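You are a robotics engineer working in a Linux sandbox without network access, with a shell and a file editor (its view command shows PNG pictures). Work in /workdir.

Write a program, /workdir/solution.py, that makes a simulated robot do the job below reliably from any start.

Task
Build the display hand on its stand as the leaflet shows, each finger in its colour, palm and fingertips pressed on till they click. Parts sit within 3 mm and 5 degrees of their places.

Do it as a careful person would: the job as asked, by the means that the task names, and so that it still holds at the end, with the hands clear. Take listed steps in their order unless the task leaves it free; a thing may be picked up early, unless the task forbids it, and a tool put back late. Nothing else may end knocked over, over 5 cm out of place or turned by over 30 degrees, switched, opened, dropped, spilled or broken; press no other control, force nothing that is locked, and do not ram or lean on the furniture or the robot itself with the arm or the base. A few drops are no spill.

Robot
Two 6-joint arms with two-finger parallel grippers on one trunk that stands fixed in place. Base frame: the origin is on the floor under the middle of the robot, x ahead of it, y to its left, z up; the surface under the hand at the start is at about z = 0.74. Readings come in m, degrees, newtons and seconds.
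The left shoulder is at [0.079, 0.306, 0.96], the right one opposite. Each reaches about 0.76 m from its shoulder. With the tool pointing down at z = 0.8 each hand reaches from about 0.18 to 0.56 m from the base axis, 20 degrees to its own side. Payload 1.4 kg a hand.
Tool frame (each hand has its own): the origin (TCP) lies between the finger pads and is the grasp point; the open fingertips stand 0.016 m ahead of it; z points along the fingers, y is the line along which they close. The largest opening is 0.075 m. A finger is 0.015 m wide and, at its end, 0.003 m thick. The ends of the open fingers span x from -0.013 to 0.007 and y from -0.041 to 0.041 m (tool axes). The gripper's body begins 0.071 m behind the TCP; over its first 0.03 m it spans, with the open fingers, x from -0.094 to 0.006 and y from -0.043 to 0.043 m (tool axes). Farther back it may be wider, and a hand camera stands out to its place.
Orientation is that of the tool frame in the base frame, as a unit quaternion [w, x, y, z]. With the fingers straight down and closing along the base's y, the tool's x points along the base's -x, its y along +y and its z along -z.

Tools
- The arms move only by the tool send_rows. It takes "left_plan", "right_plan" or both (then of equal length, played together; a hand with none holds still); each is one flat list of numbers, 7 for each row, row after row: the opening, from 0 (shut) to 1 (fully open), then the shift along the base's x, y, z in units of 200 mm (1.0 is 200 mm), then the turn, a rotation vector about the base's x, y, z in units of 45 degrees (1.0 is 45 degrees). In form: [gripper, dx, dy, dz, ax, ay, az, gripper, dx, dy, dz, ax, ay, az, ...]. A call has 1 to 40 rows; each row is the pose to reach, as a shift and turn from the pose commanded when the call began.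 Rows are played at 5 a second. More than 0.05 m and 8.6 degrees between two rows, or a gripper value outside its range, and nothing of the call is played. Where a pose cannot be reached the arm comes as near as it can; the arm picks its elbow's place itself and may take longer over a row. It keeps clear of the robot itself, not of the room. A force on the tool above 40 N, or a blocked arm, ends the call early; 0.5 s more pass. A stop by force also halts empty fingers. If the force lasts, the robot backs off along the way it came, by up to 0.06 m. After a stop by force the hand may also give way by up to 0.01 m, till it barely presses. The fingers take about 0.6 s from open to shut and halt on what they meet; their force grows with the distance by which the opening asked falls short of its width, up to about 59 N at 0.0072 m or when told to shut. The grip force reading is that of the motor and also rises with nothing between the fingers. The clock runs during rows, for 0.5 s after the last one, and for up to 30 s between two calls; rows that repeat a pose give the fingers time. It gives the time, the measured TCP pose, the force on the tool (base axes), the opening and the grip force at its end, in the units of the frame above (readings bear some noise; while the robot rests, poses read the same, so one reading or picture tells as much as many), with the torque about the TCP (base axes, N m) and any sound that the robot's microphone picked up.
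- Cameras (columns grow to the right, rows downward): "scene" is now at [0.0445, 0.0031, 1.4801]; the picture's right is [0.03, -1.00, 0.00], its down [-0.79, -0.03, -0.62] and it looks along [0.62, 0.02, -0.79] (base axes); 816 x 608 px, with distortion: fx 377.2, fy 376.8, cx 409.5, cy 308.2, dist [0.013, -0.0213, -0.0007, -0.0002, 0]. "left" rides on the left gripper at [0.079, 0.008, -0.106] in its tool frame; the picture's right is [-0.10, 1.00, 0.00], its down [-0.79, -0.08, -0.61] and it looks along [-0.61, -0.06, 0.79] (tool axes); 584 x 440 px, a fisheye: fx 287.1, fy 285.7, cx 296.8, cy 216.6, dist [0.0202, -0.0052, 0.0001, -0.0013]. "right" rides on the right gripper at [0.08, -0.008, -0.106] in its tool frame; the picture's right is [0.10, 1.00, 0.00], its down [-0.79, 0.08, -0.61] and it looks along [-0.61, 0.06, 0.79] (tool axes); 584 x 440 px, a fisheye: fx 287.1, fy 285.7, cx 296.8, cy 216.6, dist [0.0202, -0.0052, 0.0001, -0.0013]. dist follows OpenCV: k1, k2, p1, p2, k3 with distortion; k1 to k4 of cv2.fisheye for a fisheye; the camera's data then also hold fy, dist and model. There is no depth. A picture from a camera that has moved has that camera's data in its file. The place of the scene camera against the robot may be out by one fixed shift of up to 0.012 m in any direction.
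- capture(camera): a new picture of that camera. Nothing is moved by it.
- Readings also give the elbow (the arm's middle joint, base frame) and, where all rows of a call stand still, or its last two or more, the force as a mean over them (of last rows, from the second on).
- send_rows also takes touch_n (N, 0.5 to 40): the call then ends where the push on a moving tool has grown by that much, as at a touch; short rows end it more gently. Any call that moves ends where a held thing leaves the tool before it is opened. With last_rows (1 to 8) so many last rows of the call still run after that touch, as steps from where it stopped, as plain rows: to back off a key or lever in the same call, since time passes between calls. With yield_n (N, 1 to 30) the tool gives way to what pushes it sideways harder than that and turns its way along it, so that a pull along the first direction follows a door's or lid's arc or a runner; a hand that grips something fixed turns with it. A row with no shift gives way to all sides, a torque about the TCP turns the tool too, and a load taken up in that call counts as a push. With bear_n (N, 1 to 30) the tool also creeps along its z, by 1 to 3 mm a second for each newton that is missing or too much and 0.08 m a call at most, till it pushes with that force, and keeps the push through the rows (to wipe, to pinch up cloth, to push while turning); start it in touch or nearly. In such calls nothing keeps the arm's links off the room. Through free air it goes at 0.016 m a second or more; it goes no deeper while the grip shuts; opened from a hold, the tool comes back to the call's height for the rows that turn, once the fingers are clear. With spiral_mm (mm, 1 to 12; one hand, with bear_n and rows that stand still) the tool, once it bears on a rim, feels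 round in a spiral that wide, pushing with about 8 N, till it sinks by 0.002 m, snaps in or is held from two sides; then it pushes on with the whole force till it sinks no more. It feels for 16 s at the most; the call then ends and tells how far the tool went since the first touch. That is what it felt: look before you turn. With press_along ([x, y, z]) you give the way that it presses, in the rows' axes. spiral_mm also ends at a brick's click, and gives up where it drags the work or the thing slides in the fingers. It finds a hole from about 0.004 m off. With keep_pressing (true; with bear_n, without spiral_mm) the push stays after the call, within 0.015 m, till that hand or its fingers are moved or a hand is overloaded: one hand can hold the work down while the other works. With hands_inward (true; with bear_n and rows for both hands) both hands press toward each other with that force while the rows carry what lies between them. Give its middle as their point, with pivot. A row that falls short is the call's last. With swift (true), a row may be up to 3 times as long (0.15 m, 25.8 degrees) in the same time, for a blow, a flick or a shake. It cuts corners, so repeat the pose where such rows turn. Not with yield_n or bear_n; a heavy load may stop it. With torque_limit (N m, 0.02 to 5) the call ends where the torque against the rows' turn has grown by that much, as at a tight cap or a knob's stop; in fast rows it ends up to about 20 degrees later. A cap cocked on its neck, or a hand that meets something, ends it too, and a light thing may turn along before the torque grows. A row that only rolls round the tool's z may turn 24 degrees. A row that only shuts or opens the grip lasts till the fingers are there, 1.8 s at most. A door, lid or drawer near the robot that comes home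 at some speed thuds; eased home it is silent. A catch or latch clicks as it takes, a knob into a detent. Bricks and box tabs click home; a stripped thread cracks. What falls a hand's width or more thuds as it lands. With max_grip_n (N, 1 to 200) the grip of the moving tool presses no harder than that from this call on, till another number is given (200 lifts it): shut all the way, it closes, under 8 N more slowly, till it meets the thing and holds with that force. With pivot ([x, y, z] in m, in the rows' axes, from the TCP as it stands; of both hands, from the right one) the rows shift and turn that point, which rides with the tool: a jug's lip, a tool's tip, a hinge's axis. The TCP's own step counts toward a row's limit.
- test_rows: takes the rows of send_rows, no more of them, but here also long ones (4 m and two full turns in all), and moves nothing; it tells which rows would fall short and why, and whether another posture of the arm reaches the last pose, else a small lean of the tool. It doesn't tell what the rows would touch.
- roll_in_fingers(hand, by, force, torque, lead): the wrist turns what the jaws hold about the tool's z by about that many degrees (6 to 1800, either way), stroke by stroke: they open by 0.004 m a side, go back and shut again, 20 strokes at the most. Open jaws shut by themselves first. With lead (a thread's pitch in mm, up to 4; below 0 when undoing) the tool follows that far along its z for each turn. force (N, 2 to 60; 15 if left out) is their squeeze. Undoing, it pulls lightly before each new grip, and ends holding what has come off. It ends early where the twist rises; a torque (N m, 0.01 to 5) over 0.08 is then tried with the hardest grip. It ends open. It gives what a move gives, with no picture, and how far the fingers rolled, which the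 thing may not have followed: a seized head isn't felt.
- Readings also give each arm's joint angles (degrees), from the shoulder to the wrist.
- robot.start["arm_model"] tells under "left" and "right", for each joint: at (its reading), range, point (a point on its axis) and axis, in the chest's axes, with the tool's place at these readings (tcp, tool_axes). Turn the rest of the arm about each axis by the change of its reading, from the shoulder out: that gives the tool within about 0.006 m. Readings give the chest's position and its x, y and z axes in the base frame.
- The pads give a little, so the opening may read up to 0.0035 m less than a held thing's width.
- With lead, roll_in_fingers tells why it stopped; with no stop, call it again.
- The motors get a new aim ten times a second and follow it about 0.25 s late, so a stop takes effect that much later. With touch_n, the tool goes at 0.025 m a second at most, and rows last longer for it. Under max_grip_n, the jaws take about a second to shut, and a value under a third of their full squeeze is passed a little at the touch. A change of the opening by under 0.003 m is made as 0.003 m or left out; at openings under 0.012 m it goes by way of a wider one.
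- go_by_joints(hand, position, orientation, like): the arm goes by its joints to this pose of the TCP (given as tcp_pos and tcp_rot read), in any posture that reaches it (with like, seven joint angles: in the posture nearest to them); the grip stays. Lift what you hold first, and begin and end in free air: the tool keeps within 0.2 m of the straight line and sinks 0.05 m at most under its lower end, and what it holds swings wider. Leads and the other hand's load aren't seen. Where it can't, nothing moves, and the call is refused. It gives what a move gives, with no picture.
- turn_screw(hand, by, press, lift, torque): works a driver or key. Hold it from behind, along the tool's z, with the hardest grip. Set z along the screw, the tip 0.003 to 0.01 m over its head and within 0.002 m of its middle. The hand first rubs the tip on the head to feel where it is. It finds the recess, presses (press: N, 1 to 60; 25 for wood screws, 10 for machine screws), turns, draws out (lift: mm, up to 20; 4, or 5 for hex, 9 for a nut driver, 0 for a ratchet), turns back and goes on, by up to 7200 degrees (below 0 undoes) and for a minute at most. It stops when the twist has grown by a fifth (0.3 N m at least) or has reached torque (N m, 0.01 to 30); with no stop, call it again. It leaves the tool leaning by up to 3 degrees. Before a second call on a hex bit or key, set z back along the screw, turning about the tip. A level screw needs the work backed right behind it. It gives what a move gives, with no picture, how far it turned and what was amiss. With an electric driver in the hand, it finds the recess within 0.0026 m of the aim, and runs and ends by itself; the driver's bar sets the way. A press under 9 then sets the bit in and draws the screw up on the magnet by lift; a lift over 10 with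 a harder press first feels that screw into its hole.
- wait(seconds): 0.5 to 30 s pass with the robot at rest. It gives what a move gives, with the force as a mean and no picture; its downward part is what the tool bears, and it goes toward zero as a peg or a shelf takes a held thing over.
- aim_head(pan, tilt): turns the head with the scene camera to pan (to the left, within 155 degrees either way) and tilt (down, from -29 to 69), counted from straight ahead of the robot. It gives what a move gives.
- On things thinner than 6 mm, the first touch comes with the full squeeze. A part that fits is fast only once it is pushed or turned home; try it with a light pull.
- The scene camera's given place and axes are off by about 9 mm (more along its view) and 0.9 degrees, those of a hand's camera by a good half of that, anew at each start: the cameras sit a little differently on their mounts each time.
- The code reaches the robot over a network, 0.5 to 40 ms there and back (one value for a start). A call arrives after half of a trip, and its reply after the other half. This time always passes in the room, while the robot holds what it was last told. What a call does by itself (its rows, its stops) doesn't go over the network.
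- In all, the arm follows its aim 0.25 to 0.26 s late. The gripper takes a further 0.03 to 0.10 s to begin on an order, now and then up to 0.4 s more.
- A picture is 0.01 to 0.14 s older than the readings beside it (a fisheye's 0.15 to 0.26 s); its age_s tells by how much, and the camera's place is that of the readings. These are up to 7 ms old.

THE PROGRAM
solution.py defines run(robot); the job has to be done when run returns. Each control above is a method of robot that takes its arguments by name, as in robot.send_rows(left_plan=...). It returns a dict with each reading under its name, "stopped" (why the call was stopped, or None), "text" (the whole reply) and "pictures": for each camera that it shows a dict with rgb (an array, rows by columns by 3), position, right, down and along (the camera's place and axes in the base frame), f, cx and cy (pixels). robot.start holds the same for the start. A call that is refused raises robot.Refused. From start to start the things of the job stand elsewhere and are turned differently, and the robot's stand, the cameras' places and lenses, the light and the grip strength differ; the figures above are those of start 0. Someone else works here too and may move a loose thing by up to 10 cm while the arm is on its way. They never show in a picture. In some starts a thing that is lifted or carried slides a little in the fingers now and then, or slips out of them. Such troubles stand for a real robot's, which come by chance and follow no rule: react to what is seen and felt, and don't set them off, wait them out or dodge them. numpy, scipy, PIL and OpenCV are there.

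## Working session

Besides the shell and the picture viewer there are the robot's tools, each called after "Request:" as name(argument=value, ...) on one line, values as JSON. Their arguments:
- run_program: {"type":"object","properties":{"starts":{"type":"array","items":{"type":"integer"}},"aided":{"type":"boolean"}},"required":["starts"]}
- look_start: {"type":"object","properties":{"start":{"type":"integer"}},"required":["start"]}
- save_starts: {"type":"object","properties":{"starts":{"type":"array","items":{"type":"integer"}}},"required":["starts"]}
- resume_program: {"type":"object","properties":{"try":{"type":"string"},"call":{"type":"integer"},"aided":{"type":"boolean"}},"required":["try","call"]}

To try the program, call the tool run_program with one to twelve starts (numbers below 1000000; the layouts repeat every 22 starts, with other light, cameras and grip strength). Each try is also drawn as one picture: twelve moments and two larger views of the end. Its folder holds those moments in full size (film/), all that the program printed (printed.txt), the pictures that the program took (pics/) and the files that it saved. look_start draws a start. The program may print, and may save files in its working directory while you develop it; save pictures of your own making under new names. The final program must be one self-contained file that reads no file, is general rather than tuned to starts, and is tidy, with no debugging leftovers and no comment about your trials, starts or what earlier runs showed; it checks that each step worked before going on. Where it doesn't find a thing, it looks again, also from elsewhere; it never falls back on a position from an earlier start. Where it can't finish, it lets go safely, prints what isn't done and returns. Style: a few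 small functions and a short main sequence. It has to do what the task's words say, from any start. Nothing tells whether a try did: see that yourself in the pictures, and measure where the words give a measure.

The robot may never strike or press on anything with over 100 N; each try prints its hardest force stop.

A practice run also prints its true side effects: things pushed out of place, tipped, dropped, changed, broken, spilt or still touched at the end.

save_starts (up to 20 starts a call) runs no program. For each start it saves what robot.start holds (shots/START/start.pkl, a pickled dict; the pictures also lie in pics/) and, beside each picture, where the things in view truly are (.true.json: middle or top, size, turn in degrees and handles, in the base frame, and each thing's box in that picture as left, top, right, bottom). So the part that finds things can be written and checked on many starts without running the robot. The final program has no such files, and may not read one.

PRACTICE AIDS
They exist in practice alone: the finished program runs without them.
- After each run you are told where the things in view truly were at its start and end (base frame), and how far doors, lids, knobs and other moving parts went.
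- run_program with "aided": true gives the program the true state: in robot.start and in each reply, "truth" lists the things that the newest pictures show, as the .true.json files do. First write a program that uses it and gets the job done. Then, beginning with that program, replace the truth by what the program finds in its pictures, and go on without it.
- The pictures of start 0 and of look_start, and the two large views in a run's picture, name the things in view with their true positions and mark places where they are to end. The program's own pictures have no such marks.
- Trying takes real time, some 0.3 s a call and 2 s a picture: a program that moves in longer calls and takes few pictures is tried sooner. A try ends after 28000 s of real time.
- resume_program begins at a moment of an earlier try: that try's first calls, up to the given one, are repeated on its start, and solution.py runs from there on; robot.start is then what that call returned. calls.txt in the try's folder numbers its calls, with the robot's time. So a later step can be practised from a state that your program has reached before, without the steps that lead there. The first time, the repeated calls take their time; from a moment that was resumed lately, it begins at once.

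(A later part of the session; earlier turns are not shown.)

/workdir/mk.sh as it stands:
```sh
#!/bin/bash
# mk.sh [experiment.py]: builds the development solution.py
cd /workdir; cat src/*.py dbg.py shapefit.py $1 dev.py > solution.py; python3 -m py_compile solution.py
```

Request:
run_program(starts=[134,135,136,137,138,139,140,141,142,143,144,145], aided=false)

```text
start 134: the program ran to its end; ended at 763 s after 464 calls; force stops 0; side effects: none; picture: runs/048_start134/film.png
truly, at the start (base frame, m): hand stand middle [0.28, 0.19, 0.777], turned -88.0 degrees; cuff middle [0.395, 0.394, 0.752], turned -140.0 degrees; wrist ring middle [0.324, -0.311, 0.747], turned -162.0 degrees; long finger segment middle [0.387, 0.221, 0.757], turned -164.0 degrees; long finger segment middle [0.593, -0.085, 0.755], turned 12.0 degrees; short finger segment middle [0.311, 0.003, 0.749], turned 37.0 degrees; long finger segment middle [0.45, -0.032, 0.758], turned 74.0 degrees; short finger segment middle [0.404, 0.112, 0.751], turned -128.0 degrees; long finger segment middle [0.379, 0.036, 0.756], turned -85.0 degrees; short finger segment middle [0.616, -0.271, 0.749], turned -129.0 degrees; long finger segment middle [0.463, 0.072, 0.752], turned 67.0 degrees; short finger segment middle [0.459, 0.126, 0.747], turned -92.0 degrees; palm middle [0.484, -0.202, 0.809], turned -88.0 degrees; fingertip middle [0.506, 0.015, 0.749], turned 143.0 degrees; fingertip middle [0.56, -0.13, 0.749], turned 157.0 degrees; fingertip middle [0.383, 0.502, 0.749], turned 151.0 degrees
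truly, at the end (base frame, m): hand stand middle [0.28, 0.19, 0.777], turned -88.0 degrees; cuff middle [0.28, 0.191, 0.766], turned 165.0 degrees; wrist ring middle [0.28, 0.19, 0.785], turned -56.0 degrees; long finger segment middle [0.278, 0.252, 0.846], turned -117.0 degrees; long finger segment middle [0.279, 0.226, 0.878], turned 98.0 degrees; short finger segment middle [0.279, 0.226, 0.903], turned -6.0 degrees; long finger segment middle [0.28, 0.203, 0.881], turned 39.0 degrees; short finger segment middle [0.28, 0.203, 0.91], turned -98.0 degrees; long finger segment middle [0.28, 0.179, 0.879], turned -112.0 degrees; short finger segment middle [0.281, 0.178, 0.904], turned -34.0 degrees; long finger segment middle [0.281, 0.154, 0.875], turned 86.0 degrees; short finger segment middle [0.281, 0.155, 0.895], turned -158.0 degrees; palm middle [0.28, 0.203, 0.862], turned -88.0 degrees; fingertip middle [0.278, 0.252, 0.873], turned 90.0 degrees; fingertip middle [0.28, 0.179, 0.924], turned -62.0 degrees; fingertip middle [0.279, 0.226, 0.922], turned 92.0 degrees

start 135: the program ran to its end; ended at 857 s after 476 calls; force stops 0; side effects: none; picture: runs/048_start135/film.png
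truly, at the start (base frame, m): hand stand middle [0.433, 0.188, 0.777], turned -25.0 degrees; cuff middle [0.264, 0.237, 0.752], turned -35.0 degrees; wrist ring middle [0.342, -0.098, 0.747], turned 42.0 degrees; long finger segment middle [0.34, 0.045, 0.757], turned -154.0 degrees; long finger segment middle [0.25, -0.271, 0.755], turned 179.0 degrees; short finger segment middle [0.391, 0.301, 0.749], turned 57.0 degrees; long finger segment middle [0.44, -0.08, 0.758], turned -81.0 degrees; short finger segment middle [0.303, 0.362, 0.751], turned -162.0 degrees; long finger segment middle [0.559, 0.306, 0.756], turned -63.0 degrees; short finger segment middle [0.395, -0.05, 0.749], turned 78.0 degrees; long finger segment middle [0.389, -0.273, 0.752], turned 51.0 degrees; short finger segment middle [0.535, 0.349, 0.747], turned -161.0 degrees; palm middle [0.478, -0.182, 0.809], turned -123.0 degrees; fingertip middle [0.474, 0.043, 0.749], turned -61.0 degrees; fingertip middle [0.336, -0.211, 0.749], turned 32.0 degrees; fingertip middle [0.238, 0.114, 0.749], turned -122.0 degrees
truly, at the end (base frame, m): hand stand middle [0.433, 0.188, 0.777], turned -25.0 degrees; cuff middle [0.433, 0.188, 0.766], turned 32.0 degrees; wrist ring middle [0.433, 0.188, 0.785], turned 18.0 degrees; long finger segment middle [0.377, 0.213, 0.846], turned -135.0 degrees; long finger segment middle [0.401, 0.203, 0.878], turned -70.0 degrees; short finger segment middle [0.401, 0.203, 0.903], turned 37.0 degrees; long finger segment middle [0.422, 0.193, 0.881], turned -46.0 degrees; short finger segment middle [0.423, 0.193, 0.91], turned 134.0 degrees; long finger segment middle [0.444, 0.183, 0.879], turned -89.0 degrees; short finger segment middle [0.444,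 0.183, 0.904], turned 98.0 degrees; long finger segment middle [0.466, 0.173, 0.875], turned 86.0 degrees; short finger segment middle [0.466, 0.173, 0.895], turned -111.0 degrees; palm middle [0.422, 0.193, 0.862], turned -25.0 degrees; fingertip middle [0.444, 0.183, 0.924], turned 140.0 degrees; fingertip middle [0.378, 0.214, 0.873], turned -162.0 degrees; fingertip middle [0.423, 0.193, 0.932], turned 156.0 degrees

start 136: the program ran to its end; ended at 906 s after 515 calls; force stops 0; side effects: none; picture: runs/048_start136/film.png
truly, at the start (base frame, m): hand stand middle [0.48, 0.046, 0.777], turned -113.0 degrees; cuff middle [0.313, 0.123, 0.752], turned -56.0 degrees; wrist ring middle [0.75, -0.041, 0.747], turned -101.0 degrees; long finger segment middle [0.638, 0.184, 0.757], turned -162.0 degrees; long finger segment middle [0.601, 0.084, 0.755], turned 84.0 degrees; short finger segment middle [0.453, 0.406, 0.749], turned -59.0 degrees; long finger segment middle [0.289, -0.073, 0.758], turned 179.0 degrees; short finger segment middle [0.527, 0.302, 0.751], turned 110.0 degrees; long finger segment middle [0.542, 0.237, 0.756], turned 114.0 degrees; short finger segment middle [0.401, -0.074, 0.749], turned 129.0 degrees; long finger segment middle [0.436, -0.394, 0.752], turned 35.0 degrees; short finger segment middle [0.555, 0.409, 0.747], turned -151.0 degrees; palm middle [0.589, -0.086, 0.809], turned -89.0 degrees; fingertip middle [0.428, 0.231, 0.749], turned 140.0 degrees; fingertip middle [0.443, -0.073, 0.749], turned -5.0 degrees; fingertip middle [0.334, 0.422, 0.749], turned 168.0 degrees
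truly, at the end (base frame, m): hand stand middle [0.48, 0.046, 0.777], turned -113.0 degrees; cuff middle [0.48, 0.047, 0.766], turned -142.0 degrees; wrist ring middle [0.481, 0.047, 0.785], turned -132.0 degrees; long finger segment middle [0.504, 0.103, 0.846], turned 130.0 degrees; long finger segment middle [0.494, 0.08, 0.878], turned 61.0 degrees; short finger segment middle [0.494, 0.08, 0.903], turned -107.0 degrees; long finger segment middle [0.485, 0.057, 0.881], turned -135.0 degrees; short finger segment middle [0.485, 0.057, 0.909], turned 59.0 degrees; long finger segment middle [0.476, 0.035, 0.879], turned 78.0 degrees; short finger segment middle [0.476, 0.035, 0.904], turned 151.0 degrees; long finger segment middle [0.466, 0.013, 0.875], turned 118.0 degrees; short finger segment middle [0.467, 0.013, 0.895], turned 103.0 degrees; palm middle [0.485, 0.058, 0.862], turned -113.0 degrees; fingertip middle [0.504, 0.103, 0.874], turned 85.0 degrees; fingertip middle [0.467, 0.013, 0.913], turned -158.0 degrees; fingertip middle [0.476, 0.035, 0.924], turned -97.0 degrees

start 137: the program ran to its end; ended at 827 s after 484 calls; force stops 0; side effects: none; picture: runs/048_start137/film.png
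truly, at the start (base frame, m): hand stand middle [0.513, 0.081, 0.777], turned 153.0 degrees; cuff middle [0.415, 0.21, 0.752], turned -85.0 degrees; wrist ring middle [0.369, -0.227, 0.747], turned -161.0 degrees; long finger segment middle [0.595, 0.247, 0.757], turned -173.0 degrees; long finger segment middle [0.506, -0.03, 0.755], turned 52.0 degrees; short finger segment middle [0.393, 0.512, 0.749], turned 71.0 degrees; long finger segment middle [0.564, -0.195, 0.758], turned -167.0 degrees; short finger segment middle [0.534, 0.266, 0.751], turned -126.0 degrees; long finger segment middle [0.351, 0.286, 0.756], turned -97.0 degrees; short finger segment middle [0.318, 0.042, 0.749], turned -131.0 degrees; long finger segment middle [0.303, 0.145, 0.752], turned -138.0 degrees; short finger segment middle [0.371, 0.367, 0.747], turned -177.0 degrees; palm middle [0.693, -0.026, 0.809], turned -125.0 degrees; fingertip middle [0.328, 0.202, 0.749], turned 55.0 degrees; fingertip middle [0.424, -0.138, 0.749], turned -22.0 degrees; fingertip middle [0.385, 0.06, 0.749], turned 61.0 degrees
truly, at the end (base frame, m): hand stand middle [0.513, 0.081, 0.777], turned 153.0 degrees; cuff middle [0.512, 0.082, 0.766], turned -176.0 degrees; wrist ring middle [0.512, 0.081, 0.785], turned -103.0 degrees; long finger segment middle [0.458, 0.109, 0.846], turned 158.0 degrees; long finger segment middle [0.48, 0.097, 0.878], turned 57.0 degrees; short finger segment middle [0.48, 0.097, 0.903], turned 15.0 degrees; long finger segment middle [0.502, 0.087, 0.881], turned -152.0 degrees; short finger segment middle [0.502, 0.086, 0.91], turned -141.0 degrees; long finger segment middle [0.523, 0.076, 0.879], turned -65.0 degrees; short finger segment middle [0.523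, 0.075, 0.904], turned -107.0 degrees; long finger segment middle [0.545, 0.064, 0.875], turned -52.0 degrees; short finger segment middle [0.545, 0.065, 0.895], turned 109.0 degrees; palm middle [0.501, 0.087, 0.862], turned -27.0 degrees; fingertip middle [0.481, 0.097, 0.922], turned 153.0 degrees; fingertip middle [0.544, 0.065, 0.913], turned -89.0 degrees; fingertip middle [0.502, 0.086, 0.931], turned 137.0 degrees

start 138: the program ran to its end; ended at 836 s after 467 calls; force stops 0; side effects: none; picture: runs/048_start138/film.png
truly, at the start (base frame, m): hand stand middle [0.493, 0.051, 0.777], turned 136.0 degrees; cuff middle [0.448, 0.212, 0.752], turned 66.0 degrees; wrist ring middle [0.336, -0.036, 0.747], turned 174.0 degrees; long finger segment middle [0.3, -0.228, 0.757], turned 94.0 degrees; long finger segment middle [0.351, -0.114, 0.755], turned -161.0 degrees; short finger segment middle [0.399, 0.298, 0.749], turned 156.0 degrees; long finger segment middle [0.527, -0.313, 0.758], turned 173.0 degrees; short finger segment middle [0.384, 0.4, 0.751], turned 86.0 degrees; long finger segment middle [0.556, 0.346, 0.756], turned -24.0 degrees; short finger segment middle [0.613, -0.061, 0.749], turned -94.0 degrees; long finger segment middle [0.479, -0.116, 0.752], turned -136.0 degrees; short finger segment middle [0.278, 0.037, 0.747], turned -178.0 degrees; palm middle [0.555, -0.124, 0.809], turned -82.0 degrees; fingertip middle [0.335, 0.075, 0.749], turned -103.0 degrees; fingertip middle [0.453, -0.203, 0.749], turned -15.0 degrees; fingertip middle [0.342, 0.275, 0.749], turned 38.0 degrees
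truly, at the end (base frame, m): hand stand middle [0.493, 0.051, 0.777], turned 136.0 degrees; cuff middle [0.493, 0.051, 0.766], turned 159.0 degrees; wrist ring middle [0.493, 0.051, 0.785], turned -58.0 degrees; long finger segment middle [0.449, 0.094, 0.846], turned 133.0 degrees; long finger segment middle [0.467, 0.076, 0.878], turned -124.0 degrees; short finger segment middle [0.467, 0.076, 0.903], turned 112.0 degrees; long finger segment middle [0.484, 0.06, 0.881], turned -172.0 degrees; short finger segment middle [0.484, 0.059, 0.91], turned 12.0 degrees; long finger segment middle [0.501, 0.043, 0.879], turned -66.0 degrees; short finger segment middle [0.501, 0.043, 0.904], turned -21.0 degrees; long finger segment middle [0.519, 0.026, 0.875], turned -139.0 degrees; short finger segment middle [0.519, 0.026, 0.895], turned -158.0 degrees; palm middle [0.484, 0.06, 0.862], turned -44.0 degrees; fingertip middle [0.467, 0.076, 0.922], turned 135.0 degrees; fingertip middle [0.519, 0.026, 0.913], turned -90.0 degrees; fingertip middle [0.449, 0.094, 0.874], turned 135.0 degrees

start 139: the program ran to its end; ended at 928 s after 513 calls; force stops 0; side effects: none; picture: runs/048_start139/film.png
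truly, at the start (base frame, m): hand stand middle [0.464, 0.005, 0.777], turned 106.0 degrees; cuff middle [0.326, 0.224, 0.752], turned -119.0 degrees; wrist ring middle [0.337, -0.211, 0.747], turned -117.0 degrees; long finger segment middle [0.511, 0.224, 0.757], turned 177.0 degrees; long finger segment middle [0.5, -0.272, 0.755], turned -32.0 degrees; short finger segment middle [0.254, -0.138, 0.749], turned -162.0 degrees; long finger segment middle [0.223, 0.086, 0.758], turned -35.0 degrees; short finger segment middle [0.352, 0.036, 0.751], turned 167.0 degrees; long finger segment middle [0.403, 0.373, 0.756], turned 22.0 degrees; short finger segment middle [0.325, -0.404, 0.749], turned -18.0 degrees; long finger segment middle [0.353, -0.031, 0.752], turned 164.0 degrees; short finger segment middle [0.248, 0.003, 0.747], turned -97.0 degrees; palm middle [0.592, -0.161, 0.809], turned -93.0 degrees; fingertip middle [0.273, 0.293, 0.749], turned -75.0 degrees; fingertip middle [0.198, -0.099, 0.749], turned 150.0 degrees; fingertip middle [0.466, 0.192, 0.749], turned -159.0 degrees
truly, at the end (base frame, m): hand stand middle [0.464, 0.005, 0.777], turned 106.0 degrees; cuff middle [0.464, 0.005, 0.766], turned -48.0 degrees; wrist ring middle [0.464, 0.006, 0.785], turned 150.0 degrees; long finger segment middle [0.447, 0.064, 0.846], turned 137.0 degrees; long finger segment middle [0.454, 0.04, 0.878], turned 13.0 degrees; short finger segment middle [0.454, 0.04, 0.903], turned -131.0 degrees; long finger segment middle [0.461, 0.017, 0.881], turned 58.0 degrees; short finger segment middle [0.461, 0.017, 0.91], turned 162.0 degrees; long finger segment middle [0.467, -0.006, 0.879], turned -61.0 degrees; short finger segment middle [0.467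, -0.006, 0.904], turned 132.0 degrees; long finger segment middle [0.474, -0.029, 0.875], turned -172.0 degrees; short finger segment middle [0.474, -0.03, 0.895], turned -125.0 degrees; palm middle [0.461, 0.017, 0.862], turned -74.0 degrees; fingertip middle [0.447, 0.064, 0.873], turned 121.0 degrees; fingertip middle [0.468, -0.006, 0.924], turned 49.0 degrees; fingertip middle [0.454, 0.04, 0.922], turned 75.0 degrees

start 140: the program ran to its end; ended at 760 s after 460 calls; force stops 0; side effects: none; picture: runs/048_start140/film.png
truly, at the start (base frame, m): hand stand middle [0.352, -0.143, 0.777], turned -115.0 degrees; cuff middle [0.44, 0.143, 0.752], turned 167.0 degrees; wrist ring middle [0.299, -0.309, 0.747], turned 169.0 degrees; long finger segment middle [0.333, 0.259, 0.757], turned -110.0 degrees; long finger segment middle [0.655, -0.141, 0.755], turned 20.0 degrees; short finger segment middle [0.434, 0.268, 0.749], turned -1.0 degrees; long finger segment middle [0.33, 0.045, 0.758], turned 64.0 degrees; short finger segment middle [0.535, 0.207, 0.751], turned -100.0 degrees; long finger segment middle [0.322, 0.169, 0.756], turned -85.0 degrees; short finger segment middle [0.489, -0.311, 0.749], turned -97.0 degrees; long finger segment middle [0.236, -0.098, 0.752], turned -52.0 degrees; short finger segment middle [0.338, 0.334, 0.747], turned -37.0 degrees; palm middle [0.491, -0.169, 0.809], turned -83.0 degrees; fingertip middle [0.453, -0.007, 0.749], turned -55.0 degrees; fingertip middle [0.427, -0.303, 0.749], turned 72.0 degrees; fingertip middle [0.421, 0.309, 0.749], turned 75.0 degrees
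truly, at the end (base frame, m): hand stand middle [0.352, -0.143, 0.777], turned -115.0 degrees; cuff middle [0.352, -0.143, 0.766], turned 141.0 degrees; wrist ring middle [0.352, -0.143, 0.785], turned -173.0 degrees; long finger segment middle [0.379, -0.088, 0.846], turned -133.0 degrees; long finger segment middle [0.368, -0.111, 0.878], turned 57.0 degrees; short finger segment middle [0.368, -0.111, 0.903], turned -70.0 degrees; long finger segment middle [0.358, -0.132, 0.881], turned 69.0 degrees; short finger segment middle [0.358, -0.132, 0.91], turned -136.0 degrees; long finger segment middle [0.347, -0.154, 0.879], turned -114.0 degrees; short finger segment middle [0.347, -0.154, 0.904], turned -43.0 degrees; long finger segment middle [0.337, -0.176, 0.875], turned 173.0 degrees; short finger segment middle [0.337, -0.176, 0.895], turned -97.0 degrees; palm middle [0.358, -0.132, 0.862], turned -115.0 degrees; fingertip middle [0.368, -0.111, 0.922], turned -116.0 degrees; fingertip middle [0.337, -0.176, 0.913], turned -99.0 degrees; fingertip middle [0.379, -0.088, 0.873], turned 107.0 degrees

start 141: the program ran to its end; ended at 713 s after 423 calls; force stops 0; side effects: none; picture: runs/048_start141/film.png
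truly, at the start (base frame, m): hand stand middle [0.388, 0.265, 0.777], turned 94.0 degrees; cuff middle [0.397, 0.121, 0.752], turned -104.0 degrees; wrist ring middle [0.31, -0.087, 0.747], turned -65.0 degrees; long finger segment middle [0.592, 0.397, 0.757], turned 62.0 degrees; long finger segment middle [0.561, -0.168, 0.755], turned 108.0 degrees; short finger segment middle [0.409, 0.507, 0.749], turned 36.0 degrees; long finger segment middle [0.551, -0.102, 0.758], turned 93.0 degrees; short finger segment middle [0.546, 0.322, 0.751], turned 59.0 degrees; long finger segment middle [0.623, 0.23, 0.756], turned -166.0 degrees; short finger segment middle [0.448, -0.121, 0.749], turned -61.0 degrees; long finger segment middle [0.319, 0.002, 0.752], turned 15.0 degrees; short finger segment middle [0.246, 0.364, 0.747], turned 81.0 degrees; palm middle [0.548, 0.076, 0.809], turned -97.0 degrees; fingertip middle [0.302, 0.144, 0.749], turned 156.0 degrees; fingertip middle [0.314, -0.165, 0.749], turned 48.0 degrees; fingertip middle [0.487, 0.494, 0.749], turned -8.0 degrees
truly, at the end (base frame, m): hand stand middle [0.388, 0.265, 0.777], turned 94.0 degrees; cuff middle [0.387, 0.264, 0.766], turned -83.0 degrees; wrist ring middle [0.388, 0.264, 0.785], turned -42.0 degrees; long finger segment middle [0.384, 0.325, 0.846], turned 7.0 degrees; long finger segment middle [0.386, 0.3, 0.878], turned 127.0 degrees; short finger segment middle [0.385, 0.3, 0.903], turned -80.0 degrees; long finger segment middle [0.387, 0.276, 0.881], turned 90.0 degrees; short finger segment middle [0.387, 0.277, 0.91], turned 82.0 degrees; long finger segment middle [0.388, 0.252, 0.879], turned -89.0 degrees; short finger segment middle [0.389, 0.252, 0.904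], turned -74.0 degrees; long finger segment middle [0.39, 0.228, 0.875], turned 3.0 degrees; short finger segment middle [0.39, 0.228, 0.895], turned -83.0 degrees; palm middle [0.387, 0.277, 0.862], turned -86.0 degrees; fingertip middle [0.389, 0.253, 0.924], turned -86.0 degrees; fingertip middle [0.39, 0.229, 0.913], turned -120.0 degrees; fingertip middle [0.387, 0.277, 0.931], turned -103.0 degrees

start 142: the program ran to its end; ended at 695 s after 450 calls; force stops 0; side effects: none; picture: runs/048_start142/film.png
truly, at the start (base frame, m): hand stand middle [0.468, -0.011, 0.777], turned 16.0 degrees; cuff middle [0.598, 0.429, 0.752], turned 179.0 degrees; wrist ring middle [0.564, 0.167, 0.747], turned 39.0 degrees; long finger segment middle [0.443, 0.57, 0.757], turned 80.0 degrees; long finger segment middle [0.657, -0.127, 0.755], turned -89.0 degrees; short finger segment middle [0.53, 0.307, 0.749], turned 76.0 degrees; long finger segment middle [0.438, 0.133, 0.758], turned 160.0 degrees; short finger segment middle [0.358, 0.462, 0.751], turned 145.0 degrees; long finger segment middle [0.422, 0.436, 0.756], turned -11.0 degrees; short finger segment middle [0.286, 0.098, 0.749], turned 114.0 degrees; long finger segment middle [0.679, 0.029, 0.752], turned -161.0 degrees; short finger segment middle [0.422, 0.365, 0.747], turned 153.0 degrees; palm middle [0.6, -0.073, 0.809], turned -96.0 degrees; fingertip middle [0.363, 0.19, 0.749], turned 100.0 degrees; fingertip middle [0.451, 0.179, 0.749], turned 23.0 degrees; fingertip middle [0.401, 0.487, 0.749], turned 164.0 degrees
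truly, at the end (base frame, m): hand stand middle [0.468, -0.011, 0.777], turned 16.0 degrees; cuff middle [0.468, -0.012, 0.766], turned 119.0 degrees; wrist ring middle [0.469, -0.012, 0.785], turned -1.0 degrees; long finger segment middle [0.409, -0.028, 0.846], turned 39.0 degrees; long finger segment middle [0.434, -0.021, 0.878], turned -62.0 degrees; short finger segment middle [0.434, -0.021, 0.903], turned 10.0 degrees; long finger segment middle [0.457, -0.014, 0.881], turned 143.0 degrees; short finger segment middle [0.457, -0.015, 0.91], turned 65.0 degrees; long finger segment middle [0.48, -0.008, 0.879], turned -38.0 degrees; short finger segment middle [0.48, -0.008, 0.904], turned 77.0 degrees; long finger segment middle [0.503, -0.001, 0.875], turned -116.0 degrees; short finger segment middle [0.503, -0.001, 0.895], turned 137.0 degrees; palm middle [0.456, -0.015, 0.862], turned 16.0 degrees; fingertip middle [0.457, -0.015, 0.931], turned -161.0 degrees; fingertip middle [0.434, -0.021, 0.922], turned 150.0 degrees; fingertip middle [0.503, -0.001, 0.913], turned 73.0 degrees

start 143: the program ran to its end; ended at 725 s after 438 calls; force stops 0; side effects: none; picture: runs/048_start143/film.png
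truly, at the start (base frame, m): hand stand middle [0.389, 0.22, 0.777], turned -98.0 degrees; cuff middle [0.569, 0.234, 0.752], turned 6.0 degrees; wrist ring middle [0.373, -0.126, 0.747], turned 110.0 degrees; long finger segment middle [0.505, 0.05, 0.757], turned -94.0 degrees; long finger segment middle [0.233, -0.324, 0.755], turned -29.0 degrees; short finger segment middle [0.311, -0.006, 0.749], turned 89.0 degrees; long finger segment middle [0.542, -0.078, 0.758], turned -144.0 degrees; short finger segment middle [0.302, 0.477, 0.751], turned -155.0 degrees; long finger segment middle [0.257, 0.173, 0.756], turned 85.0 degrees; short finger segment middle [0.385, -0.029, 0.749], turned -141.0 degrees; long finger segment middle [0.264, 0.029, 0.752], turned -178.0 degrees; short finger segment middle [0.562, 0.025, 0.747], turned 123.0 degrees; palm middle [0.597, -0.163, 0.809], turned -85.0 degrees; fingertip middle [0.219, 0.113, 0.749], turned -160.0 degrees; fingertip middle [0.509, -0.217, 0.749], turned 83.0 degrees; fingertip middle [0.498, 0.194, 0.749], turned 116.0 degrees
truly, at the end (base frame, m): hand stand middle [0.389, 0.22, 0.777], turned -98.0 degrees; cuff middle [0.388, 0.22, 0.766], turned 106.0 degrees; wrist ring middle [0.388, 0.22, 0.785], turned -106.0 degrees; long finger segment middle [0.398, 0.281, 0.846], turned -2.0 degrees; long finger segment middle [0.394, 0.255, 0.878], turned 37.0 degrees; short finger segment middle [0.394, 0.256, 0.903], turned -175.0 degrees; long finger segment middle [0.391, 0.232, 0.881], turned -164.0 degrees; short finger segment middle [0.39, 0.232, 0.91], turned 120.0 degrees; long finger segment middle [0.387, 0.208, 0.879], turned -161.0 degrees; short finger segment middle [0.387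, 0.208, 0.904], turned 164.0 degrees; long finger segment middle [0.384, 0.185, 0.875], turned -175.0 degrees; short finger segment middle [0.384, 0.184, 0.895], turned 58.0 degrees; palm middle [0.391, 0.233, 0.862], turned -98.0 degrees; fingertip middle [0.39, 0.232, 0.931], turned -173.0 degrees; fingertip middle [0.387, 0.208, 0.924], turned -97.0 degrees; fingertip middle [0.394, 0.256, 0.922], turned 95.0 degrees

start 144: the program ran to its end; ended at 1504 s after 767 calls; force stops 0; side effects: none; picture: runs/048_start144/film.png
truly, at the start (base frame, m): hand stand middle [0.527, 0.083, 0.777], turned 178.0 degrees; cuff middle [0.417, 0.22, 0.752], turned 95.0 degrees; wrist ring middle [0.332, 0.283, 0.747], turned -110.0 degrees; long finger segment middle [0.43, 0.386, 0.757], turned 48.0 degrees; long finger segment middle [0.401, -0.221, 0.755], turned 42.0 degrees; short finger segment middle [0.245, 0.412, 0.749], turned -99.0 degrees; long finger segment middle [0.356, -0.295, 0.758], turned 45.0 degrees; short finger segment middle [0.475, 0.283, 0.751], turned -75.0 degrees; long finger segment middle [0.319, 0.415, 0.756], turned 67.0 degrees; short finger segment middle [0.588, -0.112, 0.749], turned -96.0 degrees; long finger segment middle [0.476, -0.161, 0.752], turned 103.0 degrees; short finger segment middle [0.405, 0.122, 0.747], turned 87.0 degrees; palm middle [0.473, -0.052, 0.809], turned -64.0 degrees; fingertip middle [0.406, 0.051, 0.749], turned -165.0 degrees; fingertip middle [0.308, -0.178, 0.749], turned 70.0 degrees; fingertip middle [0.293, 0.124, 0.749], turned 125.0 degrees
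truly, at the end (base frame, m): hand stand middle [0.526, 0.083, 0.777], turned 178.0 degrees; cuff middle [0.526, 0.083, 0.766], turned 72.0 degrees; wrist ring middle [0.526, 0.083, 0.785], turned 112.0 degrees; long finger segment middle [0.465, 0.085, 0.846], turned 11.0 degrees; long finger segment middle [0.491, 0.084, 0.878], turned 69.0 degrees; short finger segment middle [0.49, 0.084, 0.903], turned 82.0 degrees; long finger segment middle [0.514, 0.083, 0.881], turned 106.0 degrees; short finger segment middle [0.515, 0.083, 0.91], turned -78.0 degrees; long finger segment middle [0.538, 0.082, 0.879], turned -7.0 degrees; long finger segment middle [0.562, 0.082, 0.875], turned 149.0 degrees; palm middle [0.514, 0.083, 0.862], turned -2.0 degrees; fingertip middle [0.562, 0.082, 0.913], turned 178.0 degrees; fingertip middle [0.538, 0.082, 0.924], turned 20.0 degrees; fingertip middle [0.357, -0.003, 0.749], turned 52.0 degrees; fingertip middle [0.491, 0.084, 0.922], turned -152.0 degrees; fingertip middle [0.465, 0.085, 0.874], turned 147.0 degrees
The cuff went onto its pin but doesn't show in the pictures.
The long green segment went onto its pin but doesn't show in the pictures.
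Stopped: a part doesn't go on. Not fitted: fingertip.

start 145: the program ran to its end; ended at 822 s after 487 calls; force stops 0; side effects: none; picture: runs/048_start145/film.png
truly, at the start (base frame, m): hand stand middle [0.412, -0.108, 0.777], turned -97.0 degrees; cuff middle [0.435, 0.155, 0.752], turned 37.0 degrees; wrist ring middle [0.528, -0.046, 0.747], turned 8.0 degrees; long finger segment middle [0.526, 0.186, 0.757], turned -138.0 degrees; long finger segment middle [0.277, -0.071, 0.755], turned 152.0 degrees; short finger segment middle [0.521, 0.039, 0.749], turned -107.0 degrees; long finger segment middle [0.466, -0.377, 0.758], turned 32.0 degrees; short finger segment middle [0.376, 0.352, 0.751], turned 76.0 degrees; long finger segment middle [0.526, 0.268, 0.756], turned 80.0 degrees; short finger segment middle [0.453, -0.308, 0.749], turned -109.0 degrees; long finger segment middle [0.566, 0.012, 0.752], turned 102.0 degrees; short finger segment middle [0.426, 0.3, 0.747], turned -59.0 degrees; palm middle [0.672, -0.194, 0.809], turned -121.0 degrees; fingertip middle [0.624, 0.086, 0.749], turned 133.0 degrees; fingertip middle [0.363, -0.225, 0.749], turned 136.0 degrees; fingertip middle [0.303, 0.265, 0.749], turned 109.0 degrees
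truly, at the end (base frame, m): hand stand middle [0.412, -0.108, 0.777], turned -97.0 degrees; cuff middle [0.412, -0.107, 0.766], turned 15.0 degrees; wrist ring middle [0.412, -0.108, 0.785], turned 110.0 degrees; long finger segment middle [0.419, -0.046, 0.846], turned 171.0 degrees; long finger segment middle [0.416, -0.072, 0.878], turned 140.0 degrees; short finger segment middle [0.415, -0.072, 0.903], turned -59.0 degrees; long finger segment middle [0.413, -0.095, 0.881], turned 90.0 degrees; short finger segment middle [0.413, -0.095, 0.91], turned 51.0 degrees; long finger segment middle [0.41, -0.119, 0.879], turned 10.0 degrees; short finger segment middle [0.41, -0.119, 0.904], turned -45.0 degrees; long finger segment middle [0.408, -0.143, 0.875], turned 156.0 degrees; short finger segment middle [0.408, -0.143, 0.895], turned -123.0 degrees; palm middle [0.413, -0.095, 0.862], turned -97.0 degrees; fingertip middle [0.41, -0.119, 0.924], turned 28.0 degrees; fingertip middle [0.408, -0.143, 0.913], turned -66.0 degrees; fingertip middle [0.416, -0.072, 0.922], turned 128.0 degrees
```

View /workdir/runs/048_start144/film.png

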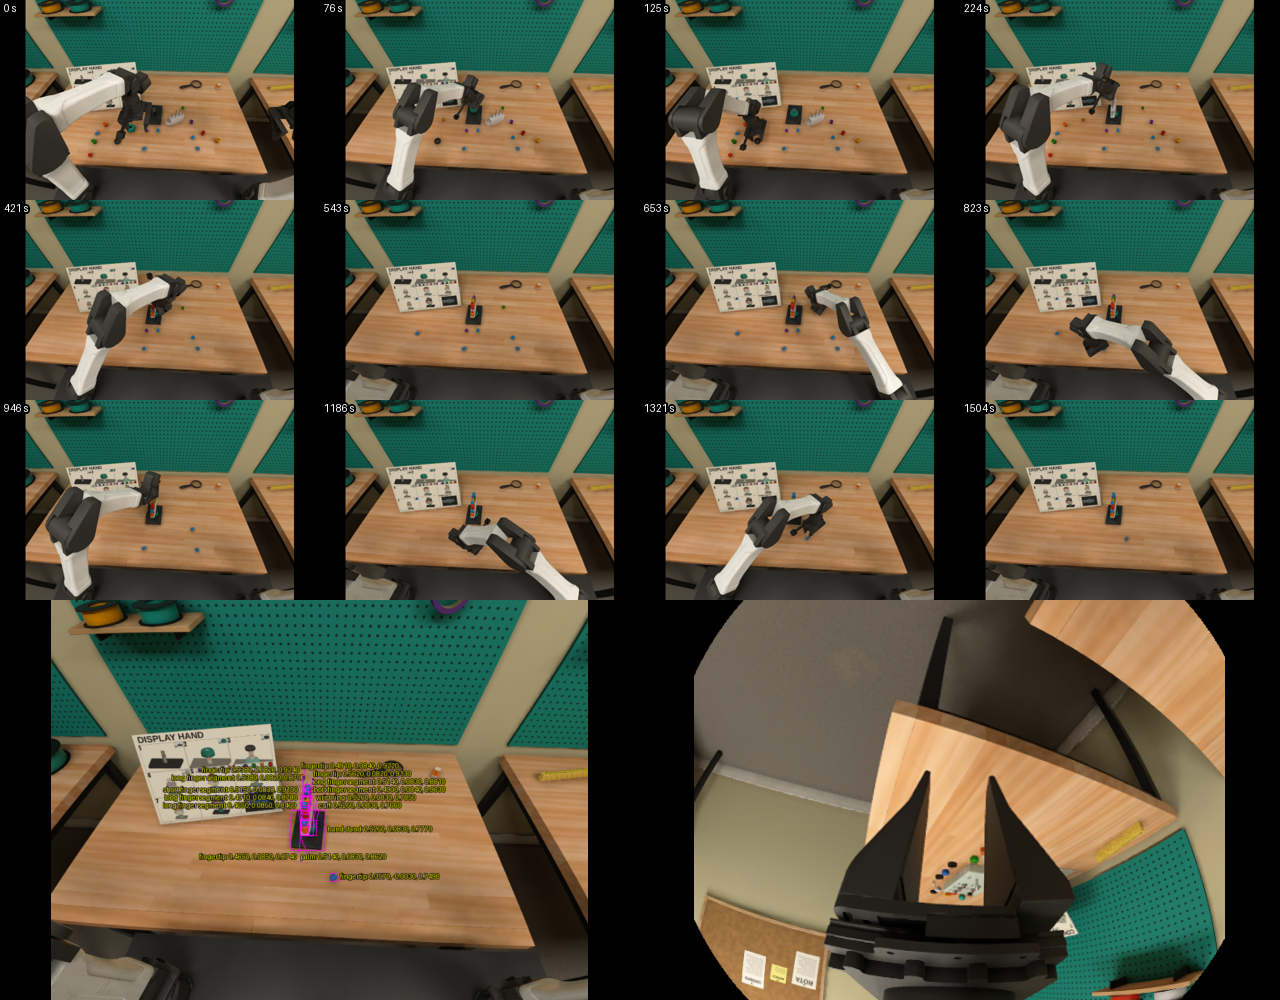

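```bash
cd /workdir && cat runs/048_start144/printed.txt; ls runs/048_start144/pics | wc -l; head -c 1500 runs/048_start144/calls.txt; echo; tail -60 runs/048_start144/calls.txt | cut -c1-200; cat dev.py | head -120
```

```text
The cuff went onto its pin but doesn't show in the pictures.
The long green segment went onto its pin but doesn't show in the pictures.
Stopped: a part doesn't go on. Not fitted: fingertip.
536
1 3.8 s send_rows
2 6.9 s send_rows
3 6.9 s capture
4 13.0 s send_rows
5 13.0 s capture
6 15.8 s send_rows
7 15.8 s capture
8 19.5 s send_rows
9 19.6 s capture
10 22.8 s send_rows
11 22.8 s capture
12 27.2 s send_rows
13 30.4 s send_rows
14 30.4 s capture
15 33.2 s send_rows
16 33.2 s capture
17 36.8 s send_rows
18 36.8 s capture
19 40.6 s send_rows
20 40.6 s capture
21 49.3 s send_rows
22 52.9 s send_rows
23 52.9 s capture
24 56.0 s send_rows
25 56.0 s capture
26 57.5 s send_rows
27 59.5 s send_rows
28 61.2 s send_rows
29 61.3 s capture
30 65.6 s send_rows
31 65.6 s capture
32 68.3 s send_rows
33 68.3 s capture
34 70.8 s send_rows
35 70.8 s capture
36 73.2 s send_rows
37 73.2 s capture
38 75.5 s send_rows
39 76.4 s send_rows
40 77.8 s send_rows
41 78.9 s send_rows
42 80.8 s send_rows
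43 80.8 s capture
44 87.9 s send_rows
45 88.7 s send_rows
46 94.1 s send_rows
47 95.0 s send_rows
48 95.0 s capture
49 102.4 s send_rows
50 103.4 s send_rows
51 108.4 s send_rows
52 108.5 s capture
53 111.4 s send_rows
54 111.4 s capture
55 117.7 s send_rows
56 117.7 s capture
57 122.8 s send_rows
58 122.8 s capture
59 124.7 s send_rows
60 124.7 s capture
61 126.6 s send_rows
62 127.7 s send_rows
63 129.3 s send_rows
64 129.3 s capture
65 135.2 s send_rows
66 136.8 s send_rows
67 136.8 s capture
68 139.6 s send_rows
69 139.6 s capture
70 141.9 s send_rows
71 141.9 s capture
72 144.0 s send_rows
73 149.0 s send_rows
74 150.9 s send_rows
75 153.2 s send_rows
76 155.3 s send_rows
77 158.0 s send_ro
708 1407.4 s capture
709 1419.1 s send_rows
710 1419.1 s capture
711 1420.8 s send_rows
712 1420.8 s capture
713 1422.1 s send_rows
714 1423.8 s send_rows
715 1423.8 s capture
716 1424.9 s send_rows
717 1424.9 s capture
718 1426.6 s send_rows
719 1427.7 s send_rows
720 1429.4 s send_rows
721 1429.4 s capture
722 1440.4 s send_rows
723 1440.4 s capture
724 1442.1 s send_rows
725 1442.1 s capture
726 1443.1 s send_rows
727 1444.0 s send_rows
728 1445.2 s send_rows
729 1446.7 s send_rows
730 1446.7 s capture
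731 1447.8 s send_rows
732 1447.8 s capture
733 1449.5 s send_rows
734 1450.6 s send_rows
735 1452.3 s send_rows
736 1452.3 s capture
737 1463.2 s send_rows
738 1463.2 s capture
739 1464.9 s send_rows
740 1464.9 s capture
741 1466.0 s send_rows
742 1466.9 s send_rows
743 1467.8 s send_rows
744 1468.9 s send_rows
745 1470.4 s send_rows
746 1470.4 s capture
747 1471.5 s send_rows
748 1471.5 s capture
749 1473.1 s send_rows
750 1474.3 s send_rows
751 1476.0 s send_rows
752 1476.0 s capture
753 1486.9 s send_rows
754 1486.9 s capture
755 1488.6 s send_rows
756 1488.6 s capture
757 1489.8 s send_rows
758 1491.5 s send_rows
759 1491.5 s capture
760 1492.6 s send_rows
761 1492.6 s capture
762 1494.5 s send_rows
763 1495.6 s send_rows
764 1497.3 s send_rows
765 1497.3 s capture
766 1503.0 s send_rows
767 1504.0 s send_rows

# ---- development harness
import pickle,time,sys,traceback,os
def P(*a):
    with open('out.txt','a') as f: print(*a,file=f)
class Tap:
    def __init__(s,robot): s.r=robot; s.start=robot.start; s.Refused=robot.Refused; s.log=[('start',None,robot.start)]; s.n=0; s.truth=robot.start.get('truth'); s.real=0
    def __getattr__(s,name):
        def f(**kw):
            t=time.time(); r=getattr(s.r,name)(**kw); s.real+=time.time()-t; s.n+=1
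            if 'truth' in r and r['truth']: s.truth=r['truth']
            s.log.append((name,kw,{k:({c:{a:b for a,b in p.items() if a!='rgb'} for c,p in v.items()} if k=='pictures' else v) for k,v in r.items()}))
            extra=[l for l in r['text'].split('\n') if l and not l.startswith(('t:','left_','right_','chest','head','stops so','stopped in')) and 'joints allow' not in l]
            if name!='capture' and (extra or r['stopped']): P('  !',s.n,r['stopped'],extra)
            return r
        return f
LOOKS=[0]; VERB=[1]; TAP=[None]; SAVE=[True]
W=[None]; _sight=World.sight
def sight(s,*a,**k): W[0]=s; return _sight(s,*a,**k)
World.sight=sight
_study=Sight.study
def study(s,*a,**k):
    arm=s.camera.parent; pre=arm.pose() if arm else None; held=[t for t in s.things if isinstance(t.parent,ArmModel) and arm in(None,t.parent)]; h0=[t.local() for t in held]
    os.makedirs('snap',exist_ok=True); pickle.dump((snap(W[0]),TAP[0].n,arm.hand if arm else 'scene'),open(f'snap/{LOOKS[0]+1:03d}.pkl','wb'))
    f=_study(s,*a,**k); LOOKS[0]+=1; s.LAST=f; globals()['LAST']=s
    if SAVE[0]: os.makedirs('see',exist_ok=True); cv2.imwrite(f'see/{LOOKS[0]:03d}.jpg',draw(s),[1,85])
    if OBSERVE: collect(s,.3)
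    if VERB[0]:
        d=inverse(pre)@arm.pose() if arm else np.eye(4); lost=[t.name for t in s.things if t.lost or not t.known]
        P(f'  look {LOOKS[0]} call {TAP[0].n}',arm.hand[0] if arm else 's',len(f),'min %.2f'%min(f.values(),default=0),'d %.1f %.2f'%(np.linalg.norm(d[:3,3])/MM,np.linalg.norm(rotvec(d))/DEG),
          *[f"held {f.get(t,0):.2f} d{(t.local()-T)[:3,3]/MM} {rotvec(t.local()@inverse(T))/DEG}" for t,T in zip(held,h0)],*(['lost',lost] if lost else []))
    return f
Sight.study=study; OBSERVE=False
_shift=Arm.shift
def shift(s,c):
    q=s.model.q; r=_shift(s,c)
    if VERB[0]>1: P('    shift',c/DEG,'got',(s.model.q-q)/DEG)
    return r
Arm.shift=shift
def true_of(w,t):
    tr=TAP[0].truth
    if not tr: return None
    c=centre(t); kind={'stand':'hand stand'}.get(t.name,t.name.split()[-1] if 'tip' not in t.name else 'fingertip')
    o=[x for x in tr if kind in x['name']]
    if not o: return None
    return min(o,key=lambda x:np.linalg.norm(np.array(x['centre'])-c))
def tell(w,*ts):
    for t in ts:
        x=true_of(w,t)
        if x: P('   true',t.name,np.array(x['centre'])*1000,'yaw',x['yaw'],'tilt',x['tilt'],'z',np.array(x['foot_top_z'])*1000,'| est-true',(centre(t)-x['centre'])*1000,'tilt %.1f'%(np.arccos(np.clip(t.pose()[2,2],-1,1))/DEG))
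def wrapm(cls,name,before=None,after=None):
    f=getattr(cls,name)
    def g(s,*a,**k):
        if before: before(s,*a,**k)
        try: r=f(s,*a,**k)
        except Slipped: P(f'  SLIP in {name} call',TAP[0].n); raise
        if after: after(s,r,*a,**k)
        return r
    setattr(cls,name,g)
def gs(g): return f"{g.hand[0]}{g.hold.lean}"+(f'/{g.hold.skew}' if g.hold.skew else '')
def after_carry(s,r,m,seat=None):
    t=m.thing
    if seat and t.parent is seat.support: P('  SEATED',t.name,(t.local()[:3,3]/MM-(seat.x,0,seat.z)),'call',TAP[0].n)
    else: P('  NOW',t.name,t.middle(),t.pose()[:3,2],'lost' if t.lost else '')
    tell(s.world,t)
wrapm(Builder,'carry',lambda s,m,seat=None:P('MOVE',m.thing.name,gs(m.grip),'seat %d'%seat.x if seat else 'stop'+str(m.put.place.T[:2,3])+('up' if m.put.place.T[2,2]>.5 else 'lying'),'cost %.1f %.1f h %.0f'%(m.take.cost,m.put.cost,m.put.height/MM),'from',m.thing.middle()[:2],'call',TAP[0].n),after_carry)
wrapm(Builder,'drag',lambda s,t,a,*r:P('DRAG',t.name,a.hand,t.middle(),'call',TAP[0].n),lambda s,r,t,*a:P('  NOW',t.middle(),t.lost))
wrapm(Builder,'free',lambda s,t:P('FREE',t.name,t.middle(),'call',TAP[0].n))
wrapm(Builder,'unseen',None,lambda s,r,p:P('  UNSEEN' if r else '  seen',[t.name for t in r],'z',np.array([t.local()[2,3] for t in p])/MM,'fit',np.array([LAST.fits.get(t,0) for t in p])))
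wrapm(Builder,'overview',lambda s:P(' OVERVIEW',[t.name for t in s.things.values() if t.lost or not t.known]))
wrapm(Builder,'take',None,lambda s,r,a,m:P('  took' if r else '  NOT TAKEN','width',a.span))
wrapm(Threading,'attempt',None,lambda s,r,a:P('  in' if r else '  MISS',a,s.offset()/MM,s.arm.read('wrist_force')))
wrapm(Threading,'align',lambda s,a:globals().update(THR=s))
wrapm(Arm,'dip',None,lambda s,r,*a:P('   dip',THR.offset()/MM-(0,0,THR.seat.entry)))
wrapm(Arm,'wiggle',None,lambda s,r,*a:P('   wiggle',THR.offset()/MM-(0,0,THR.seat.entry)))
PU=[]
wrapm(Arm,'push',None,lambda s,r,T,f:PU.append('%d:%.1f'%(f,THR.offset()[2]/MM)))
wrapm(Arm,'regrip',None,lambda s,r:PU.append('R'))
wrapm(Threading,'press_home',lambda s:PU.clear(),lambda s,r:P('   click',r,'pushes',','.join(PU)))
_run=globals().get('EXPERIMENT') or run
def run(robot):
    tap=TAP[0]=Tap(robot); t0=time.time()
    try: _run(tap); P('END',W[0] and [t.name for t in W[0].loose()])
    except Exception: P(traceback.format_exc()); print(traceback.format_exc()[-600:])
    P('real %.0f in calls %.0f calls %d looks %d'%(time.time()-t0,tap.real,tap.n,LOOKS[0])); pickle.dump(tap.log,open('log.pkl','wb'))
    if OBSERVE: pickle.dump({k:[(vars(o[0]),o[1].name,*o[2:]) for o in v] for k,v in OBS.items()},open('obs.pkl','wb'))
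_nudge=Arm.nudge
def nudge(s,point,T,within,dipping=False):
    r=_nudge(s,point,T,within,dipping); P('   nudge',np.array(r)/MM,'rot %.1f'%(np.linalg.norm(rotvec(T@inverse(s.pose())))/DEG)); return r
Arm.nudge=nudge
```

```bash
cd /workdir && ./mk.sh
```

```text
(no output)
```

Request:
run_program(starts=[144], aided=true)

```text
start 144: the program ran to its end; ended at 1907 s after 830 calls; force stops 0; side effects: none; picture: runs/049_start144/film.png
truly, at the start (base frame, m): hand stand middle [0.527, 0.083, 0.777], turned 178.0 degrees; cuff middle [0.417, 0.22, 0.752], turned 95.0 degrees; wrist ring middle [0.332, 0.283, 0.747], turned -110.0 degrees; long finger segment middle [0.43, 0.386, 0.757], turned 48.0 degrees; long finger segment middle [0.401, -0.221, 0.755], turned 42.0 degrees; short finger segment middle [0.245, 0.412, 0.749], turned -99.0 degrees; long finger segment middle [0.356, -0.295, 0.758], turned 45.0 degrees; short finger segment middle [0.475, 0.283, 0.751], turned -75.0 degrees; long finger segment middle [0.319, 0.415, 0.756], turned 67.0 degrees; short finger segment middle [0.588, -0.112, 0.749], turned -96.0 degrees; long finger segment middle [0.476, -0.161, 0.752], turned 103.0 degrees; short finger segment middle [0.405, 0.122, 0.747], turned 87.0 degrees; palm middle [0.473, -0.052, 0.809], turned -64.0 degrees; fingertip middle [0.406, 0.051, 0.749], turned -165.0 degrees; fingertip middle [0.308, -0.178, 0.749], turned 70.0 degrees; fingertip middle [0.293, 0.124, 0.749], turned 125.0 degrees
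truly, at the end (base frame, m): hand stand middle [0.526, 0.083, 0.777], turned 178.0 degrees; cuff middle [0.526, 0.082, 0.766], turned 72.0 degrees; wrist ring middle [0.527, 0.083, 0.785], turned 112.0 degrees; long finger segment middle [0.465, 0.085, 0.846], turned -1.0 degrees; long finger segment middle [0.491, 0.084, 0.878], turned 70.0 degrees; short finger segment middle [0.491, 0.084, 0.903], turned 109.0 degrees; long finger segment middle [0.515, 0.083, 0.881], turned 106.0 degrees; short finger segment middle [0.515, 0.083, 0.91], turned -77.0 degrees; long finger segment middle [0.539, 0.082, 0.879], turned -9.0 degrees; short finger segment middle [0.538, 0.082, 0.904], turned -117.0 degrees; palm middle [0.514, 0.083, 0.862], turned -2.0 degrees; fingertip middle [0.562, 0.081, 0.913], turned 176.0 degrees; fingertip middle [0.333, -0.191, 0.748], turned -9.0 degrees; fingertip middle [0.31, -0.092, 0.748], turned 170.0 degrees; fingertip middle [0.49, 0.084, 0.922], turned -106.0 degrees; fingertip middle [0.465, 0.085, 0.874], turned 160.0 degrees
The cuff went onto its pin but doesn't show in the pictures.
The wrist ring went onto its pin but doesn't show in the pictures.
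Stopped: a part doesn't go on. Not fitted: fingertip, fingertip.
```

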